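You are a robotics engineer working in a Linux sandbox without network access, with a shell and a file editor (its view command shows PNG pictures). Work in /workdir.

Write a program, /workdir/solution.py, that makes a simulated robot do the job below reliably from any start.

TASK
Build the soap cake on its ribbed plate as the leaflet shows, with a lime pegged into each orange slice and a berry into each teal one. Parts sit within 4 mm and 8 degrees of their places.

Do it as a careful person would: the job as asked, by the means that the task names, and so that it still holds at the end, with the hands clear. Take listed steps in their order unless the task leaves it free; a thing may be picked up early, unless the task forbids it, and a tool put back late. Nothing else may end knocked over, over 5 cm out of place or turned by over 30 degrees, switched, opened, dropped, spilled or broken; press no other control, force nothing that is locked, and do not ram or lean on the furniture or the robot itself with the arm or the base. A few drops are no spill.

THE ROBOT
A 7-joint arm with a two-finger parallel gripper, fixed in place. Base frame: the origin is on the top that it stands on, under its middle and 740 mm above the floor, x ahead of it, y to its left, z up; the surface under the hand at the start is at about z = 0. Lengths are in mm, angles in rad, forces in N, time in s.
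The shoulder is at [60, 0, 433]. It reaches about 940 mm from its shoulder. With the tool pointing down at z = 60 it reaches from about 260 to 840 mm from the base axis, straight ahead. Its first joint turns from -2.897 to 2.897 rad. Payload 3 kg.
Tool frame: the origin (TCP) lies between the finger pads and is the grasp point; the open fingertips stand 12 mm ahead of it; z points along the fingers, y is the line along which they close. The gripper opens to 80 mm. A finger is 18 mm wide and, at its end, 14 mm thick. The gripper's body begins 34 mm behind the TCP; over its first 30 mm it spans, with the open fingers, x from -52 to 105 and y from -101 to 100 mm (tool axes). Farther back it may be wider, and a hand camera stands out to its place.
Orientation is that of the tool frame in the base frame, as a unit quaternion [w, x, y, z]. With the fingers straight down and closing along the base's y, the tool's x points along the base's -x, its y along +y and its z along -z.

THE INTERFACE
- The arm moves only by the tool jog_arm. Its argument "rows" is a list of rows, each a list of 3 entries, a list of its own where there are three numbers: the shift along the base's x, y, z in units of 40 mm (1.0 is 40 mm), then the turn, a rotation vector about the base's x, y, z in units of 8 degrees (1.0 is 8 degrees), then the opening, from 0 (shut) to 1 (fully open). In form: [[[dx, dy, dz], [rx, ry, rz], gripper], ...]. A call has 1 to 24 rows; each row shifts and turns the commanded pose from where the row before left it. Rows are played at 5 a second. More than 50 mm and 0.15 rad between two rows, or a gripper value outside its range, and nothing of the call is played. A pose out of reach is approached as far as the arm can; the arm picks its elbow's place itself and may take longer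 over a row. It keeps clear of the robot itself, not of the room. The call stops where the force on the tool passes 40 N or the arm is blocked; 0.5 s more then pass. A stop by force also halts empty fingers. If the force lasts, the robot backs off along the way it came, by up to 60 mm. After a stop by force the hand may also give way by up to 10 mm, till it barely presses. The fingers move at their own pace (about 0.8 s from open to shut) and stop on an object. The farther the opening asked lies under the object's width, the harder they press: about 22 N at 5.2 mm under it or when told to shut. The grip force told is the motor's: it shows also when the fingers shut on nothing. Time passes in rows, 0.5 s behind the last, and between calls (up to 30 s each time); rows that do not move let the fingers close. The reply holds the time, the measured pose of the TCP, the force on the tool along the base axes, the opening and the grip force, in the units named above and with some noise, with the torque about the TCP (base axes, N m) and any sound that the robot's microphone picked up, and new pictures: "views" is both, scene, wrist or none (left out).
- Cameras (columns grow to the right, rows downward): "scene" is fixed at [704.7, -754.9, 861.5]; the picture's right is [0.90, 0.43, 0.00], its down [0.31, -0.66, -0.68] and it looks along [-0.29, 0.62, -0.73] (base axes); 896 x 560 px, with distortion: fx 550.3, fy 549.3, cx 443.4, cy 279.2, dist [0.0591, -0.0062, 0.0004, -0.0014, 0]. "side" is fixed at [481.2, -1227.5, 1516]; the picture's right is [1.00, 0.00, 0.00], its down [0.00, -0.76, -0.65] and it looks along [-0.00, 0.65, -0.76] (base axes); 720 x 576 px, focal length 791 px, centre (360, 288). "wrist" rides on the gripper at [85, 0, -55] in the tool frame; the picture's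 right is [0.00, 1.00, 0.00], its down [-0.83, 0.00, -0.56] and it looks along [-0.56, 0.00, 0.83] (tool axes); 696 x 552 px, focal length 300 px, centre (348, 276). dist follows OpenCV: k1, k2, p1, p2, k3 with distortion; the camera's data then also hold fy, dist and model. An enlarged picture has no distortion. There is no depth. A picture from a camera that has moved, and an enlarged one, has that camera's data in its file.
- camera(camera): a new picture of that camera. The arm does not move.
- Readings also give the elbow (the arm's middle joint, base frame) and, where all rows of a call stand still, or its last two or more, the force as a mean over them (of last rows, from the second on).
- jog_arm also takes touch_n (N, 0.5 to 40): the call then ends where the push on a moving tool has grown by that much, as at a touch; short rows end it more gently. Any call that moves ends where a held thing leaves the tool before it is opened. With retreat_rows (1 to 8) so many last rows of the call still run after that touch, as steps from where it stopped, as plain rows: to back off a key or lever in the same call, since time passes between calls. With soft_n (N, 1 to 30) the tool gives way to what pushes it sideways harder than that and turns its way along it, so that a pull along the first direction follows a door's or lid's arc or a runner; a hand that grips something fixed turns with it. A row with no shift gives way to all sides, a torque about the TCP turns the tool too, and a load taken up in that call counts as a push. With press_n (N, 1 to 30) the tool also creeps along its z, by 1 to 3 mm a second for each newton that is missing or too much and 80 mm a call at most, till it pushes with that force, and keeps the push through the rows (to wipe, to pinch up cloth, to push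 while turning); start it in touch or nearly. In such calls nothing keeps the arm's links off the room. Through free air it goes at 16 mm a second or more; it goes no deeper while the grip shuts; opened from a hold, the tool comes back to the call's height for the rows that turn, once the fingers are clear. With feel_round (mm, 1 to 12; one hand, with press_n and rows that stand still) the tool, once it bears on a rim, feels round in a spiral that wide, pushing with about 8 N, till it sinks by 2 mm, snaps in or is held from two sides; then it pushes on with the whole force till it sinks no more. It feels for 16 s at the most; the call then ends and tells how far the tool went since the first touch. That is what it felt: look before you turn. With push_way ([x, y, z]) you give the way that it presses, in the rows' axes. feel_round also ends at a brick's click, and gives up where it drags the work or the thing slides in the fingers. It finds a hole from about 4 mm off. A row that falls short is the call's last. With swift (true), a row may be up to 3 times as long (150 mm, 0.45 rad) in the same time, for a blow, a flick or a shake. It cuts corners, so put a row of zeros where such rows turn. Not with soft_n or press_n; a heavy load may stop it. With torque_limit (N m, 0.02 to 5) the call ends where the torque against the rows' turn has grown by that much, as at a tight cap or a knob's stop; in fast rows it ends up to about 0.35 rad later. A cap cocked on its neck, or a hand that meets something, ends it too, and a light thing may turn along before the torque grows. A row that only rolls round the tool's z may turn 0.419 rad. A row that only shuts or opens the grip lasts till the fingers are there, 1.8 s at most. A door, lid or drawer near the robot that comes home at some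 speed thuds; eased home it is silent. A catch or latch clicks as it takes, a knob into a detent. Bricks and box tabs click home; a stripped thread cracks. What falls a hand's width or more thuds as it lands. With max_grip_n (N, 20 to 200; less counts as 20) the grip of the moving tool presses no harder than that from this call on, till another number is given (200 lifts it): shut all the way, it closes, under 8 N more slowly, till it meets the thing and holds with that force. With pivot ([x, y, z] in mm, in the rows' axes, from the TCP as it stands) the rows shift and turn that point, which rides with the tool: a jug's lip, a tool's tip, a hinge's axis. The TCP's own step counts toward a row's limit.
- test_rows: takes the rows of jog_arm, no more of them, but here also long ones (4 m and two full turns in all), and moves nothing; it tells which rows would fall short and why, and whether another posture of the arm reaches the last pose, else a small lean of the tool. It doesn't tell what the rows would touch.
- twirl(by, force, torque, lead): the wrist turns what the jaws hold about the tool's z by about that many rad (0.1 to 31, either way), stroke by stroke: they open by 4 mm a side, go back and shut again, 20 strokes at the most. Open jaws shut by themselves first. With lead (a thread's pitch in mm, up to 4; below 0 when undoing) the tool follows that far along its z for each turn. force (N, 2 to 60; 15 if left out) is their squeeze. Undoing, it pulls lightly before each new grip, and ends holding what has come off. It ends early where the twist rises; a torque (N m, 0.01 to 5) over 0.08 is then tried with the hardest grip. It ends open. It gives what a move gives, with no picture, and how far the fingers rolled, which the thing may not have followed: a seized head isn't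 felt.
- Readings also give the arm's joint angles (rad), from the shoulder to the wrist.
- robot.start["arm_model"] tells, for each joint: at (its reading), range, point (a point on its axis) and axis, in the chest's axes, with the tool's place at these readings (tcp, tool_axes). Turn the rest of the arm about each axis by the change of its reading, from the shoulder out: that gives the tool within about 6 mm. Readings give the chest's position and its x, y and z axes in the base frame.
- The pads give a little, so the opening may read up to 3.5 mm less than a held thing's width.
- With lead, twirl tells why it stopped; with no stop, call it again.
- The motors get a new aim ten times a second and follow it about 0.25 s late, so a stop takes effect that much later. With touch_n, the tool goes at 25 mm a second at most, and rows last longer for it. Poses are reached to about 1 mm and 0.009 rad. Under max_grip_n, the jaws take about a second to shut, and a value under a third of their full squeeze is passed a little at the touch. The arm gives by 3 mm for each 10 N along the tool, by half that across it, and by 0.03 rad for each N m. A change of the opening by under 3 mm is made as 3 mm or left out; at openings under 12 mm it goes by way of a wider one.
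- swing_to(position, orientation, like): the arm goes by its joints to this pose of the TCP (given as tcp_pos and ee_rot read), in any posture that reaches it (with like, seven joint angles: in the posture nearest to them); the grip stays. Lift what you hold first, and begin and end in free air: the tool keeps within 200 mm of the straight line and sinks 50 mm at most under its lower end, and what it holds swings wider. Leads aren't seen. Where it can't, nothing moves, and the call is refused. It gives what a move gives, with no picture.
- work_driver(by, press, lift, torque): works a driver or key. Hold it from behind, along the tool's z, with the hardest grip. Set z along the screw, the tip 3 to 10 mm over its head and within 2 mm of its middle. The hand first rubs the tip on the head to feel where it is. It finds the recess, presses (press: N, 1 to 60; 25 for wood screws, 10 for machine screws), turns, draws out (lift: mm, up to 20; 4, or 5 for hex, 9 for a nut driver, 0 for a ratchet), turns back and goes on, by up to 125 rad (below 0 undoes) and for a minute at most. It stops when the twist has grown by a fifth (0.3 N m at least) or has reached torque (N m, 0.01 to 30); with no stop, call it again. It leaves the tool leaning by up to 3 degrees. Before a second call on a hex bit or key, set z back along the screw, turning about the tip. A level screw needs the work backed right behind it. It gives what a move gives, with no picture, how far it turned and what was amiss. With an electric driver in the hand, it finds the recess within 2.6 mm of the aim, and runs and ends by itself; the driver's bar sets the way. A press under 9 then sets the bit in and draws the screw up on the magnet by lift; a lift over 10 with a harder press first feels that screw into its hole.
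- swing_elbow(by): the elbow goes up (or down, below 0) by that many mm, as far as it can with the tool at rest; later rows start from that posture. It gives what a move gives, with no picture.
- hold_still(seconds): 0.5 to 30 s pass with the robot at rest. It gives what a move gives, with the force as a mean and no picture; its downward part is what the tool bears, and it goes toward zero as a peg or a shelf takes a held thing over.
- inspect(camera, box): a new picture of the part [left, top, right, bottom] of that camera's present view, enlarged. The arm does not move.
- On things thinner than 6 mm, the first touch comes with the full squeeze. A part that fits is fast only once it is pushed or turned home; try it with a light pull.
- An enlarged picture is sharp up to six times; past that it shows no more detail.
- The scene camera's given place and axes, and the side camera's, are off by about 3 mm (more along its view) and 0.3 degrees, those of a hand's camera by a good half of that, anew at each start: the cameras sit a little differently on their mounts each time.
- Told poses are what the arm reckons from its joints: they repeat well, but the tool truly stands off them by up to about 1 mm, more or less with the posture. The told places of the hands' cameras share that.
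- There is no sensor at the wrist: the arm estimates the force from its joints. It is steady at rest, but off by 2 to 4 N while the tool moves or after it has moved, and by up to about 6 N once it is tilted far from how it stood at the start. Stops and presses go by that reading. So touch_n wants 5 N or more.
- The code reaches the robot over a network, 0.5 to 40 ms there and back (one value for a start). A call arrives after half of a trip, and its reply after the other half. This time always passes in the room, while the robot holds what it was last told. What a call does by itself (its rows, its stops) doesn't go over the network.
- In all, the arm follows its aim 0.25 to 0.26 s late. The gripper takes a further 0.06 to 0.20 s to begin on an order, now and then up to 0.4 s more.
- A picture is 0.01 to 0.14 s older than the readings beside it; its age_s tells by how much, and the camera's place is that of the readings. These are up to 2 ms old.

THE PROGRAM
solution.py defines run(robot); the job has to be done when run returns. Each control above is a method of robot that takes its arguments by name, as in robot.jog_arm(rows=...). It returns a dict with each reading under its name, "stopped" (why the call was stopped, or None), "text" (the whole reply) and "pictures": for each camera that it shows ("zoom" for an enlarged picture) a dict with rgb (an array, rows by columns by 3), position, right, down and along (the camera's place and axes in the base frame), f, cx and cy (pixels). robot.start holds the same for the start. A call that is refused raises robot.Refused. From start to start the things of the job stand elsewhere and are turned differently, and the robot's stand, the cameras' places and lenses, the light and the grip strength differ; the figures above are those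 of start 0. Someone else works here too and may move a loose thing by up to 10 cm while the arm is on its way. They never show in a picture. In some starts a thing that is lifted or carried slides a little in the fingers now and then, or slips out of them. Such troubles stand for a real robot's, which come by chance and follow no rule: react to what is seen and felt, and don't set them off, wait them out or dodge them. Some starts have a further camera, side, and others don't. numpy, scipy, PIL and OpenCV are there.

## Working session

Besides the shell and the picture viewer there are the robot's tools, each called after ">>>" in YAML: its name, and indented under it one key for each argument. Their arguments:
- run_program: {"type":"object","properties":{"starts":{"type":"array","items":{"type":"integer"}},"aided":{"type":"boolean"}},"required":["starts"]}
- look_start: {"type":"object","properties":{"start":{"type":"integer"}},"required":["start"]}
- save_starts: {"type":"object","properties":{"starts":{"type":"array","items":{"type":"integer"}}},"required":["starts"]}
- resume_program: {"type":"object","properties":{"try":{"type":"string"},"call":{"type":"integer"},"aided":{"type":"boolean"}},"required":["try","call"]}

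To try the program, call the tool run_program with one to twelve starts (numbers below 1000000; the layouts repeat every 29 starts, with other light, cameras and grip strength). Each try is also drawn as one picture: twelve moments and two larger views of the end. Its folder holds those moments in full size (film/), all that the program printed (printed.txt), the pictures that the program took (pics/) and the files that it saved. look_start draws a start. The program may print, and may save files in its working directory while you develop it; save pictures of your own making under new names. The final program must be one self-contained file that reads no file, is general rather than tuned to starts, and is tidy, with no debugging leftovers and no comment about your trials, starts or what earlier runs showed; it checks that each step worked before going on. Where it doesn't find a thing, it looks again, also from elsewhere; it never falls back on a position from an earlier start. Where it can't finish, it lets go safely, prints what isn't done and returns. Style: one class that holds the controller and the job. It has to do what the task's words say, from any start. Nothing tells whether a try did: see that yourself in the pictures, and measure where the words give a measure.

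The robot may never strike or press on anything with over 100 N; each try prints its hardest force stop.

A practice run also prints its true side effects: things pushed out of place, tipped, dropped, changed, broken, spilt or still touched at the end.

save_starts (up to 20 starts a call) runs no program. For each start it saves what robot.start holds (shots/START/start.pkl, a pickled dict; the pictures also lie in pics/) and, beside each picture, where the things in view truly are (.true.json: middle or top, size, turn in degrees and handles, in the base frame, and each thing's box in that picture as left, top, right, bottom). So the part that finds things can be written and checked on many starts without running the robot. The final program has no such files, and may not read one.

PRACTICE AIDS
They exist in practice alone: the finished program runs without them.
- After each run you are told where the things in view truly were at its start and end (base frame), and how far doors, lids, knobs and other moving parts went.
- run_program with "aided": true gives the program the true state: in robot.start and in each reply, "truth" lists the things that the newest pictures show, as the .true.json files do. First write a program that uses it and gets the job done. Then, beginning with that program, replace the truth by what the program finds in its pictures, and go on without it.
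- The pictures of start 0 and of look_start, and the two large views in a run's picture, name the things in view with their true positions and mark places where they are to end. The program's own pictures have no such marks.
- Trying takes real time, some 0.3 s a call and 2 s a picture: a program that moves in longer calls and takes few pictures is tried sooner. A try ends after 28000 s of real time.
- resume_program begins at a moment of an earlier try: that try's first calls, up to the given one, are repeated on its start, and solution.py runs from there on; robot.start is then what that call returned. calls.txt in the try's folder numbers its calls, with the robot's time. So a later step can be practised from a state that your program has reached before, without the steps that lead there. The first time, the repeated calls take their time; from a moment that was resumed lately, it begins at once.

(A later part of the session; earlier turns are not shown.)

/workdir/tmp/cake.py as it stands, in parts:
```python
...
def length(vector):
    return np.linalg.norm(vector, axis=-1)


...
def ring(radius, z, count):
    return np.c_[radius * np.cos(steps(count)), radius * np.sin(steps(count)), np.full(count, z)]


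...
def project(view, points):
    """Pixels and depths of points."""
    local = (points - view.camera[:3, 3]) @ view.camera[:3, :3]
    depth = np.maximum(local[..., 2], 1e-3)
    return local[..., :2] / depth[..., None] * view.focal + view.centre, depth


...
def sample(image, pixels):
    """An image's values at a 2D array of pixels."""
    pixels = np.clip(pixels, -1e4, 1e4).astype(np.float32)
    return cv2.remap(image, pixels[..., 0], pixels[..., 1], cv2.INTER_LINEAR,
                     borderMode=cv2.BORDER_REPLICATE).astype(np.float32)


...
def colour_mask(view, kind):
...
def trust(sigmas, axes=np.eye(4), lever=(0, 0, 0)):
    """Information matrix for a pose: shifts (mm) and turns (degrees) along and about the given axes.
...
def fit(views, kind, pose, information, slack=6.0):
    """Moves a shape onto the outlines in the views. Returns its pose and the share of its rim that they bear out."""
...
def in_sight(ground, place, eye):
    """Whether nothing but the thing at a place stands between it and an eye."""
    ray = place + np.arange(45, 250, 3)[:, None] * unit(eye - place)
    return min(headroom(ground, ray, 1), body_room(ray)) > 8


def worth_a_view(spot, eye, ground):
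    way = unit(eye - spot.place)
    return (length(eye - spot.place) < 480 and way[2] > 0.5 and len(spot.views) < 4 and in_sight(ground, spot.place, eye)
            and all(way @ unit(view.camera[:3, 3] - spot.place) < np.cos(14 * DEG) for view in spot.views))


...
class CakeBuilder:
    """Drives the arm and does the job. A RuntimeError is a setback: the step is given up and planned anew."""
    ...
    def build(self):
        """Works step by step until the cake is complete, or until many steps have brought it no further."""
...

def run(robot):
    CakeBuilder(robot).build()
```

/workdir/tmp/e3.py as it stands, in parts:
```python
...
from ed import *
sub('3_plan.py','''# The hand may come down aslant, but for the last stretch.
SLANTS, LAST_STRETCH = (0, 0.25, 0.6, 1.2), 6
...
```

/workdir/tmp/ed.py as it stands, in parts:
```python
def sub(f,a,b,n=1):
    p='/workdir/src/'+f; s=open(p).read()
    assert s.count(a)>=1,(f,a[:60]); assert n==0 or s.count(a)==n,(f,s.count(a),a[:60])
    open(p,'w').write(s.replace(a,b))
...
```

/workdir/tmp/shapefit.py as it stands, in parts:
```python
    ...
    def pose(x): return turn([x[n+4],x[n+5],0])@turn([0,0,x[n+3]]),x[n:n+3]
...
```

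```bash
cd /workdir; cat src/2_vision.py
```

```text
# ---------------------------------------------------------------- pictures

def make_view(picture, gains=1.0):
    rgb = np.ascontiguousarray(picture["rgb"])
    focal, cx, cy = picture["f"], picture["cx"], picture["cy"]
    if np.any(picture.get("dist", 0)):
        lens = np.array([[focal, 0, cx], [0, picture.get("fy", focal), cy], [0, 0, 1]])
        rgb = cv2.undistort(rgb, lens, np.array(picture["dist"], float), None,
                            np.array([[focal, 0, cx], [0, focal, cy], [0, 0, 1]]))
    image = np.minimum(cv2.GaussianBlur((rgb * gains).astype(np.float32), (0, 0), 0.7), 255)
    told = frame(picture["right"], picture["down"], picture["along"], picture["position"])
    return Record(image=np.round(image).astype(np.uint8), told=told, camera=told, focal=focal,
                  centre=np.array([cx, cy]), tool=None, opening=None, masks={}, outlines={})


def project(view, points):
    """Pixels and depths of points."""
    local = (points - view.camera[:3, 3]) @ view.camera[:3, :3]
    depth = np.maximum(local[..., 2], 1e-3)
    return local[..., :2] / depth[..., None] * view.focal + view.centre, depth


def in_picture(view, pixels, border=2):
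    return ((pixels > border) & (pixels < np.array(view.image.shape[1::-1]) - 1 - border)).all(-1)


def sample(image, pixels):
    """An image's values at a 2D array of pixels."""
    pixels = np.clip(pixels, -1e4, 1e4).astype(np.float32)
    return cv2.remap(image, pixels[..., 0], pixels[..., 1], cv2.INTER_LINEAR,
                     borderMode=cv2.BORDER_REPLICATE).astype(np.float32)


def hand_boxes(opening):
    fingers = [(x, sorted(side * (np.array(y) + opening / 2)), z) for x, y, z in FINGER_BOXES for side in (1, -1)]
    return np.array(fingers + list(BODY_BOXES[:2]), float)


def behind_hand(view, points):
    """Which points the hand hides from its own camera."""
    if view.tool is None:
        return np.zeros(len(points), bool)
    back = np.linalg.inv(view.tool)
    eye = carry(back, view.camera[:3, 3])
    boxes = hand_boxes(view.opening) + [-0.5, 0.5]
    ends = (boxes - eye[:, None]) / (carry(back, points) - eye + 1e-9)[:, None, :, None]
    enter, leave = ends.min(-1).max(-1), ends.max(-1).min(-1)
    return ((enter < leave) & (enter < 1) & (leave > 0)).any(1)


def uncovered(view):
    """Image that is 1 where the hand does not stand in the picture."""
    free = np.ones(view.image.shape[:2], np.uint8)
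    if view.tool is not None:
        for box in hand_boxes(view.opening) + [-2, 2]:
            pixels, depth = project(view, carry(view.tool, skin(box, 30)))
            cv2.fillConvexPoly(free, cv2.convexHull(pixels[depth > 10].astype(np.int32)), 0)
    return free


def colour_mask(view, kind):
    if kind not in view.masks:
        hue_low, hue_high, pale, strong, dark = COLOURS[kind]
        hue, saturation, value = cv2.split(cv2.cvtColor(view.image.astype(np.float32) / 255, cv2.COLOR_RGB2HSV))
        mask = ((hue - hue_low) % 360 <= hue_high - hue_low) & (saturation > pale) & (saturation < strong)
        mask = (mask & (value > dark)).astype(np.uint8)
        for operation in (cv2.MORPH_OPEN, cv2.MORPH_CLOSE):
            mask = cv2.morphologyEx(mask, operation, np.ones((3, 3)))
        view.masks[kind] = mask
    return view.masks[kind]


def outline(view, kind):
    """Evenly spaced sub-pixel points on the borders of a colour, with their outward normals."""
    if kind not in view.outlines:
        mask = colour_mask(view, kind)
        contours = [c[:, 0] for c in cv2.findContours(mask, cv2.RETR_EXTERNAL, cv2.CHAIN_APPROX_NONE)[0] if len(c) > 12]
        pixels = np.concatenate(contours + [np.empty((0, 2), int)])[:60000:2]
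        pixels = pixels[in_picture(view, pixels, 4)]
        normals = np.empty((0, 2))
        if len(pixels):
            soft = cv2.GaussianBlur(mask.astype(np.float32), (0, 0), 2.5)
            slope = np.stack([cv2.Sobel(soft, -1, 1, 0), cv2.Sobel(soft, -1, 0, 1)], -1)
            normals = -unit(slope[pixels[:, 1], pixels[:, 0]])
            offsets = np.arange(-4, 5.1, 0.5)
            profile = sample(view.image, pixels[:, None] + offsets[:, None] * normals[:, None])
            outside = profile[:, -3:].mean(1)
            contrast = profile[:, :3].mean(1) - outside
            share = np.einsum("ntc,nc->nt", profile - outside[:, None], contrast) / (length(contrast)[:, None] ** 2 + 1)
            pixels = pixels + normals * (offsets[0] - 0.25 + 0.5 * np.clip(share, 0, 1).sum(1))[:, None]
        view.outlines[kind] = pixels, normals
    return view.outlines[kind]


# ---------------------------------------------------------------- fitting shapes to outlines

def silhouette_gaps(view, kind, pose, pixels):
    """For picture points: their distance (mm) outside a shape's silhouette, its normal and its 3D point there."""
    gaps, normals = np.full(len(pixels), np.inf), np.zeros((len(pixels), 2))
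    points = np.zeros((len(pixels), 3))
    for piece in SHAPES[kind]:
        corners = carry(pose, piece)
        flat = project(view, corners)[0]
        first = cv2.convexHull(flat.astype(np.float32), returnPoints=False)[:, 0]
        second = np.roll(first, -1)
        edges = flat[second] - flat[first]
        outward = unit(edges[:, ::-1] * [1, -1])
        distance = pixels @ outward.T - (outward * flat[first]).sum(1)
        side, distance = distance.argmax(1), distance.max(1)
        share = ((pixels - flat[first[side]]) * edges[side]).sum(1) / (length(edges[side]) ** 2 + 1e-9)
        on_edge = corners[first[side]] + np.clip(share, 0, 1)[:, None] * (corners[second] - corners[first])[side]
        nearer = distance < gaps
        gaps[nearer], normals[nearer], points[nearer] = distance[nearer], outward[side[nearer]], on_edge[nearer]
    return gaps * project(view, points)[1] / view.focal, normals, points


def nearby_outline(view, kind, pose, slack):
    """Up to some 200 outline points round a shape, and how many pixels of outline each stands for."""
    pixels, normals = outline(view, kind)
    centre, depth = project(view, middle(kind, pose))
    scale = depth / view.focal
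    near = np.flatnonzero(length(pixels - centre) * scale < 1.3 * REACH[kind] + slack)
    stride = len(near) // 200 + 1
    return Record(view=view, pixels=pixels[near[::stride]], normals=normals[near[::stride]], spacing=2.2 * stride,
                  scale=scale)


def trust(sigmas, axes=np.eye(4), lever=(0, 0, 0)):
    """Information matrix for a pose: shifts (mm) and turns (degrees) along and about the given axes.

    The shifts are those of the point that lies by a lever off the part's middle."""
    motion = np.eye(6)
    motion[:3, 3:] = np.cross(np.eye(3), lever).T
    basis = motion.T @ np.kron(np.eye(2), axes[:3, :3])
    return basis @ np.diag((np.array(sigmas, float) * np.repeat([1, DEG], 3)) ** -2) @ basis.T


def fit(views, kind, pose, information, slack=6.0):
    """Moves a shape onto the outlines in the views. Returns its pose and the share of its rim that they bear out."""
    start, pose, data = pose, pose.copy(), [nearby_outline(view, kind, pose, slack) for view in views]
    finest = 0.9 if kind == "cream" else 0.45
    # The arm's told poses are a little off, so each of several views may shift by itself.
    wobble, firmness = np.zeros((len(data), 3)), 1.5 if len(data) > 1 else 1e4
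    for scale in np.r_[np.geomspace(slack, finest, 9), [finest] * 3]:
        centre = middle(kind, pose)
        matrix = np.eye(6 + wobble.size) * firmness
        matrix[:6, :6] = information
        pull = matrix @ np.r_[middle(kind, start) - centre, turn_between(pose, start), -wobble.ravel()]
        for index, d in enumerate(data):
            gaps, normals, points = silhouette_gaps(d.view, kind, shift(wobble[index]) @ pose, d.pixels)
            usable = ((normals * d.normals).sum(1) > (0.0 if scale > 3 else 0.6)) & ~behind_hand(d.view, points)
            weights = usable * d.spacing * d.scale / (1 + (gaps / scale) ** 2) ** 2 / (1.5 * scale ** 2)
            lean = -(normals * (d.pixels - d.view.centre)).sum(1) / d.view.focal
            push = np.c_[normals, lean] @ d.view.camera[:3, :3].T
            jacobian = np.c_[push, np.cross(points - centre, push), np.kron(np.arange(len(data)) == index, push)]
            matrix += jacobian.T @ (weights[:, None] * jacobian)
            pull += jacobian.T @ (weights * gaps)
            d.explained = d.spacing * (usable * np.exp(-0.5 * (gaps / (1.6 * finest)) ** 2)).sum()
        step = np.linalg.solve(matrix, pull)
        pose = shift(centre + step[:3]) @ turn(step[3:6]) @ shift(-centre) @ pose
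        wobble += step[6:].reshape(-1, 3)
    hulls = [cv2.convexHull(project(view, carry(pose, CORNERS[kind]))[0].astype(np.float32)) for view in views]
    return pose, np.mean([d.explained / cv2.arcLength(hull, True) for d, hull in zip(data, hulls)])


def fit_in_hand(view, kind, pose):
    """The pose of a held part: about as it was, unless it fits clearly better slid, swung or rolled between the pads."""
    axes, pads = upright_axes(view.tool), carry(view.tool, PAD_MIDDLE)
    lever, rolls = pads - middle(kind, pose), kind == "lime"
    firm, support = fit([view], kind, pose, trust([1, 0.4, 0.6, 3 if rolls else 1, 2, 1], axes, lever), 3.0)
    if kind == "berry":
        # Its body hides its peg, and its round outline tells neither depth nor swing.
        return firm
    slips = [(0, 0, 0), (4, 0, 0), (9, 0, 0), (2, 15, 0), (2, -15, 0)] + [(0, 0, 12), (0, 0, -12)] * rolls
    guesses = [shift(pads - Z * drop) @ turn(axes[:3, :2] @ (roll, swing), DEG) @ shift(-pads) @ pose
               for drop, swing, roll in slips]
    fits = [fit([view], kind, guess, trust([3, 0.6, 5, 6 if rolls else 1, 8, 1], axes, lever), 4.0) for guess in guesses]
    return max(fits + [(firm, support + 0.06)], key=lambda pair: pair[1])[0]


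def find_hole(view, place, axes=np.eye(4), search=6.0):
    """The middle of a dark peg hole near a place on a flat face, or None."""
    ticks = np.arange(-search - 6, search + 6, 0.25)
    patch = place + lattice(ticks, ticks, [0]) @ axes[:3, :3].T
    pixels = project(view, patch)[0]
    if not in_picture(view, pixels).all():
        return None
    value = sample(view.image, pixels.reshape(len(ticks), -1, 2)).max(-1)
    dark = (value < 0.68 * np.median(value)) & ~behind_hand(view, patch).reshape(value.shape)
    dark = cv2.morphologyEx(dark.astype(np.uint8), cv2.MORPH_OPEN, np.ones((5, 5)))
    for contour in cv2.findContours(dark, cv2.RETR_EXTERNAL, cv2.CHAIN_APPROX_NONE)[0]:
        (column, row), radius = cv2.minEnclosingCircle(contour)
        if abs(radius / 4 - HOLE_RADIUS) < 0.7 and cv2.contourArea(contour) > 0.6 * np.pi * radius ** 2:
            return place + axes[:3, :2] @ (ticks[0] + np.array([row, column]) / 4)
    return None


def centre_of_colour(views, kind, place):
    """The middle of the space near a place that shows a kind's colour in most views."""
    ticks = np.arange(-54, 55, 3)
    space = (place + lattice(ticks, ticks, ticks)).reshape(len(ticks), -1, 3)
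    votes = sum(sample(colour_mask(view, kind), project(view, space)[0]) for view in views) * (space[..., 2] > 0)
    inside = space[votes > votes.max() - 0.5]
    for radius in (1.5, 1.1, 1.0, 1.0):
        distance = length(inside - place)
        place = inside[distance < max(radius * REACH[kind], distance.min() + 10)].mean(0)
    return place


def recognise(views, kind, place):
    """The best pose for a part of this kind near a place, whichever way it rests, and its support."""
    place, fits = centre_of_colour(views, kind, place), []
    for rest in RESTS[kind]:
        for heading in steps(1 if abs(rest[2, 2]) > 0.99 and kind in ROUND else 8):
            guess = shift(place) @ turn(Z, heading) @ rest @ shift(-MIDDLE[kind])
            fits.append(fit(views, kind, guess, trust([10, 10, 10, 6, 6, 30]), 12.0))
        fits.sort(key=lambda pair: -pair[1])
        if fits[0][1] > 0.8:
            break
    # A part may lean on an edge.
    guesses = [turned_in_place(kind, fits[0][0], axis * 14 * DEG) for axis in ring(1, 0, 6) if fits[0][1] < 0.8]
    pose, support = max((fit(views, kind, guess, trust([10, 10, 10, 30, 30, 30]), 4.0)
                         for guess in guesses + [pair[0] for pair in fits[:2]]), key=lambda pair: pair[1])
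    if kind in HOLES:
        flipped = pose @ shift(Z * HOLES[kind][2]) @ turn(X, np.pi)
        pose = max(pose, flipped, key=lambda option: hole_evidence(views, kind, option))
    if tilt(pose) < 7 * DEG:
        level = turned_in_place(kind, pose, np.cross(pose[:3, 2], Z))
        return fit(views, kind, level, trust([3, 3, 3, 0.01, 0.01, 10]), 2.0)[0], support
    rolls = pose @ turn(Z, steps(360 if kind in ROUND else 2 if kind == "lime" else 1))
    return rolls[rolls[:, 2, 0].argmin()], support


def blanked(view, parts):
    """A view with the given parts painted over."""
    image = view.image.copy()
    for part in parts:
        for piece in SHAPES[part.kind]:
            pixels, depth = project(view, carry(part.pose, piece + 1.5 * unit(piece - piece.mean(0))))
            if depth.min() > 10:
                cv2.fillConvexPoly(image, cv2.convexHull(np.clip(pixels, -1e4, 1e4).astype(np.int32)), (0, 0, 0))
    return Record(**{**vars(view), "image": image, "masks": {}, "outlines": {}})


def locate_hole(views, place, doubt):
    """A level hole's place from its sight lines and an estimate with these doubts (mm); None if no view shows it."""
    matrix = np.diag(np.array(doubt, float) ** -2)
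    pull, sightings = matrix @ place, 0
    for view in views:
        seen = find_hole(view, place)
        if seen is not None:
            ray = unit(seen - view.camera[:3, 3])
            across = (np.eye(3) - np.outer(ray, ray)) / 0.25 ** 2
            matrix, pull, sightings = matrix + across, pull + across @ seen, sightings + 1
    return np.linalg.solve(matrix, pull) if sightings else None


def hole_evidence(views, kind, pose):
    """Counts up where a view shows the hole that this pose puts before it, and down where it shows a bare face."""
    place, evidence = carry(pose, HOLES[kind]), 0.1 * pose[2, 2]
    for view in views:
        if unit(view.camera[:3, 3] - place) @ pose[:3, 2] > 0.3:
            bare = sample(colour_mask(view, kind), project(view, place + ring(2, 0, 6)[None] @ pose[:3, :3].T)[0]).mean()
            evidence += 3 if find_hole(view, place, pose, 3.0) is not None else -np.round(bare)
    return evidence


# ---------------------------------------------------------------- maps of the table top

def top_view(views, images, centre, half, cell, z):
    """The images laid on a level plane round a centre and averaged (rows along x), and how many show each cell."""
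    ticks = np.arange(-half, half + cell / 2, cell)
    plane = lattice(centre[0] + ticks, centre[1] + ticks, [z]).reshape(len(ticks), -1, 3)
    total, count = np.zeros((2,) + plane.shape[:2], np.float32)
    for view, image in zip(views, images):
        pixels = project(view, plane)[0]
        shown = in_picture(view, pixels) * sample(uncovered(view), pixels)
        total += shown * sample(image.astype(np.float32), pixels)
        count += shown
    return Record(value=total / np.maximum(count, 1), count=count, plane=plane, cell=cell)


def brightness(view):
    """Logarithm of a view's brightness."""
    return np.log(view.image.mean(-1) + 8)


def find_plate(views):
    """Roughly where a bright disc of the plate's size lies on a dark ground, or None."""
    score = 0
    for view in views:
        top = top_view([view], [brightness(view)], (0, 0), 1000, 5, RIB_TOP)
        contrasts = []
        for inner, outer in zip(ring(78 / 5, 0, 24), ring(112 / 5, 0, 24)):
            (a, seen_a), (b, seen_b) = ([np.roll(m, -np.round(spot[:2]).astype(int), (0, 1))
                                         for m in (top.value, top.count)] for spot in (inner, outer))
            contrasts.append(np.clip(a - b, -0.7, 0.7) * seen_a * seen_b)
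        score = score + np.mean(contrasts, 0)
    score = cv2.GaussianBlur(score, (0, 0), 2)
    return top.plane.reshape(-1, 3)[score.argmax()] * [1, 1, 0] if score.max() > 0.25 else None


def find_rectangle(top, size, guess, play):
    """The pose of the rectangle of this size whose inside stands out most from its outside in a top view."""
    half = np.array(size) / 2
    along = np.linspace(-0.95, 0.95, 40)
    rim = np.concatenate([np.c_[along, np.full(40, side)][:, ::order] for side in (1, -1) for order in (1, -1)])
    outward = np.c_[np.trunc(rim), np.zeros(len(rim))]
    rim = np.c_[rim * half, np.zeros(len(rim))]
    best, headings = shift(guess), steps(120)[:60]
    for step, width in ((play / 6, 14), (4, 7), (1, 3), (0.4, 2.5)):
        ticks = np.arange(-6, 7) * step
        options = (best @ turn(Z, headings)[:, None] @ shift(lattice(ticks, ticks, [0]))).reshape(-1, 4, 4)
        cells = [(carry(options, rim + side * width * outward) - top.plane[0, 0])[..., 1::-1] / top.cell
                 for side in (-1, 1)]
        shown = np.minimum(*[sample(top.count, c) for c in cells]) >= 1
        contrast = np.clip(sample(top.value, cells[0]) - sample(top.value, cells[1]), -0.8, 0.8)
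        best, headings = options[(contrast * shown).sum(1).argmax()], np.arange(-6, 7) * step / (2 * half[0])
    return best


def find_spots(views, kind, centre):
    """Places round a centre where the views agree on a patch of a kind's colour and size, the clearest first."""
    radius = {"lime": 6, "berry": 7, "cream": 11}.get(kind, 18)
    scores, planes = [], []
    for z in (12, 26, 40) if kind in TOPPINGS else (35,):
        top = top_view(views, [colour_mask(view, kind) for view in views], centre, 640, 3, z)
        inner, outer = (cv2.GaussianBlur(top.value, (0, 0), size / 3) for size in (0.6 * radius, 3 * radius))
        scores.append((inner - outer) * (top.count > 1.5))
        planes.append(top.plane)
    scores, planes = np.array(scores).ravel(), np.array(planes).reshape(-1, 3)
    order = np.flatnonzero(scores > 0.25)
    places, spots = planes[order[np.argsort(-scores[order])]], []
    while len(places):
        spots.append(places[0])
        places = places[length((places - places[0])[:, :2]) > 1.2 * REACH[kind]]
    return spots


def plate_colour(views, centre):
    spots = centre + lathe([(radius, PLATE_FLOOR) for radius in range(10, 80, 5)])[None]
    return np.median(np.concatenate([sample(view.image, project(view, spots)[0])[0] for view in views]), 0)


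def rib_heading(views, centre):
    """The heading of a sector's middle, from the gold ribs on either side of it."""
    spots = np.stack([centre + ring(radius, RIB_TOP - 0.7, 720) for radius in np.arange(42, 78, 2)])
    phase = 0
    for view in views:
        pixels = project(view, spots)[0]
        colour = sample(view.image, pixels)
        gold = np.maximum(0, (colour[..., 0] - colour[..., 2]) / (colour[..., 0] + 1) - 0.15)
        phase += (gold * in_picture(view, pixels) * np.exp(8j * steps(720))).sum()
    return np.angle(-phase) / 8


def find_leaflet(views):
    """Points of the printed sheet, by stereo: those on the steep plane that most matched features share."""
    sift = cv2.SIFT_create(3000)
    features = [sift.detectAndCompute(cv2.cvtColor(view.image, cv2.COLOR_RGB2GRAY), uncovered(view)) for view in views]
    cloud = []
    for i, j in zip(*np.triu_indices(len(views), 1)):
        pairs = cv2.BFMatcher().knnMatch(features[i][1], features[j][1], k=2)
        pairs = [(best.queryIdx, best.trainIdx) for best, second in pairs if best.distance < 0.8 * second.distance]
        for pair in pairs:
            eyes = [views[k].camera[:3, 3] for k in (i, j)]
            rays = [views[k].camera[:3, :3] @ np.r_[(features[k][0][n].pt - views[k].centre) / views[k].focal, 1]
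                    for k, n in zip((i, j), pair)]
            depths = np.linalg.lstsq(np.c_[rays[0], -rays[1]], eyes[1] - eyes[0], rcond=None)[0]
            ends = [eye + depth * ray for eye, depth, ray in zip(eyes, depths, rays)]
            if length(ends[0] - ends[1]) < 3 and depths.min() > 0 and 35 < ends[0][2] < 320:
                cloud.append((ends[0] + ends[1]) / 2)
    cloud, best = np.array(cloud), np.empty((0, 3))
    random = np.random.default_rng(0)
    for _ in range(600 if len(cloud) > 20 else 0):
        a, b, c = cloud[random.choice(len(cloud), 3, replace=False)]
        normal = unit(np.cross(b - a, c - a))
        on_plane = cloud[np.abs((cloud - a) @ normal) < 4]
        if 0.2 < abs(normal[2]) < 0.8 and len(on_plane) > len(best):
            best = on_plane
    return best


def calibrate(views, centre):
    """How the hand camera truly sits, and the plate's centre, from the plate's rim seen from several sides."""
    data = [nearby_outline(view, "plate", shift(centre), 10) for view in views]

    def correction(x):
        return shift(x[:3]) @ turn(x[3:6] / 100)

    def residuals(x, scale):
        result = [x[:6] / [4, 4, 4, 0.5, 0.5, 0.5], x[8:] / 0.4]
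        for d, wobble in zip(data, x[8:].reshape(-1, 3)):
            d.view.camera = shift(wobble) @ d.view.told @ correction(x)
            gaps = silhouette_gaps(d.view, "plate", shift([x[6], x[7], 0]), d.pixels)[0]
            result.append(2 * gaps / np.hypot(gaps, scale))
        return np.concatenate(result)

    x = np.r_[np.zeros(6), centre[:2], np.zeros(3 * len(views))]
    for scale in (6, 2, 0.6):
        x = least_squares(residuals, x, args=(scale,), max_nfev=15).x
    return correction(x), np.r_[x[6:8], 0]


# ---------------------------------------------------------------- height map

def paint(ground, corners):
    """Raises a height map to the top of a convex piece."""
    low = np.maximum(np.floor(corners.min(0)[:2] - ground.origin).astype(int), 0)
    high = np.minimum(np.ceil(corners.max(0)[:2] - ground.origin).astype(int) + 1, ground.height.shape)
    if (high <= low).any():
        return
    x, y = np.ogrid[low[0]:high[0], low[1]:high[1]]
    x, y = x + ground.origin[0], y + ground.origin[1]
    top, bottom = np.full(high - low, corners[:, 2].max()), np.full(high - low, -1e3)
    for a, b, c, d in np.unique(ConvexHull(corners).equations.round(4), axis=0):
        level = -(a * x + b * y + d) / (c if abs(c) > 1e-3 else 1e-3)
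        top, bottom = (top, np.maximum(bottom, level)) if c < -1e-3 else (np.minimum(top, level), bottom)
    window = ground.height[low[0]:high[0], low[1]:high[1]]
    window[:] = np.where(top >= bottom - 0.5, np.maximum(window, top), window)


def widened(ground, margin):
    """The height map with everything on it grown sideways by a margin."""
    if margin not in ground.grown:
        disc = cv2.getStructuringElement(cv2.MORPH_ELLIPSE, (2 * margin + 1,) * 2)
        ground.grown[margin] = cv2.dilate(ground.height, disc)
    return ground.grown[margin]


def headroom(ground, points, margin):
    """How far the lowest of the points (the last axis but one) lies over the widened height map."""
    cells = np.clip(np.rint(points[..., :2] - ground.origin).astype(int), 0, len(ground.height) - 1)
    return (points[..., 2] - widened(ground, margin)[cells[..., 0], cells[..., 1]]).min(-1)
```

```bash
cd /workdir; python - <<'E'
import sys,re; sys.path.insert(0,'tmp')
from ed import *
sub('2_vision.py','"""The pose of a held part: about as it was, unless it fits clearly better slid, swung or rolled between the pads."""','"""The pose of a held part: about as it was, unless it fits clearly better slid, swung or rolled."""')
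sub('2_vision.py','''    fits = [fit([view], kind, guess, trust([3, 0.6, 5, 6 if rolls else 1, 8, 1], axes, lever), 4.0) for guess in guesses]
''','''    loose = trust([3, 0.6, 5, 6 if rolls else 1, 8, 1], axes, lever)
    fits = [fit([view], kind, guess, loose, 4.0) for guess in guesses]
''')
sub('2_vision.py','''            bare = sample(colour_mask(view, kind), project(view, place + ring(2, 0, 6)[None] @ pose[:3, :3].T)[0]).mean()
''','''            pixels = project(view, place + ring(2, 0, 6)[None] @ pose[:3, :3].T)[0]
            bare = sample(colour_mask(view, kind), pixels).mean()
''')
sub('3_plan.py','''    return (length(eye - spot.place) < 480 and way[2] > 0.5 and len(spot.views) < 4 and in_sight(ground, spot.place, eye)
''','''    return (length(eye - spot.place) < 480 and way[2] > 0.5 and len(spot.views) < 4
            and in_sight(ground, spot.place, eye)
''')
s=open('src/6_job.py').read()
s=re.sub(r'\ba (\{(?:part\.|load\.)?kind\}) part',r'the \1 part',s)
open('src/6_job.py','w').write(s.rstrip('\n')+'\n')
open('src/9_run.py','w').write('\n\ndef run(robot):\n    CakeBuilder(robot).build()\n')
E
sh tmp/build.sh; python tmp/lint.py; grep -n "RuntimeError(" tmp/cake.py | cut -c1-150; grep -n -A6 "^def worth_a_view" tmp/cake.py; tail -8 tmp/cake.py; cp tmp/cake.py solution.py; python -c "import solution"
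```

```text
unused ['__init__', 'run']
1763 lines
739:        raise RuntimeError("the leaflet is not to be seen")
1217:                raise RuntimeError(reason or "the arm falls short of its way")
1241:            raise RuntimeError(self.reading["stopped"])
1244:            raise RuntimeError("no clear way for the arm")
1313:            raise RuntimeError("the plate is not to be seen")
1325:            raise RuntimeError("the hand camera does not find the plate")
1508:        raise RuntimeError(f"no grasp for any {kind} part")
1520:            raise RuntimeError("the arm cannot go straight down here")
1550:            raise RuntimeError(f"the {part.kind} part is not where it was")
1554:            raise RuntimeError(f"the {part.kind} part has shifted")
1565:        raise RuntimeError(f"the fingers missed the {part.kind} part")
1593:            raise RuntimeError(f"the {load.kind} part slipped out of the fingers")
1607:            raise RuntimeError(f"no place to put the {load.kind} part")
1614:            raise RuntimeError(f"the {load.kind} part slid in the fingers")
1652:        raise RuntimeError(f"the {load.kind} part does not go into its place")
1670:            raise RuntimeError(f"the {kind} part is not in its place")
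1698:            raise RuntimeError("the cake cannot be looked over")
1728:                raise RuntimeError(f"not found yet: {', '.join(filter(self.missing, RECIPE))}")
770:def worth_a_view(spot, eye, ground):
771-    way = unit(eye - spot.place)
772-    return (length(eye - spot.place) < 480 and way[2] > 0.5 and len(spot.views) < 4
773-            and in_sight(ground, spot.place, eye)
774-            and all(way @ unit(view.camera[:3, 3] - spot.place) < np.cos(14 * DEG) for view in spot.views))
775-
776-
            if self.slots and len(self.empty_slots()) < fewest:
                idle, fewest = 0, len(self.empty_slots())
        self.let_go()
        print("Not done:", ", ".join(slot.kind for slot in self.empty_slots()) or "the cake could not be checked")


def run(robot):
    CakeBuilder(robot).build()
```

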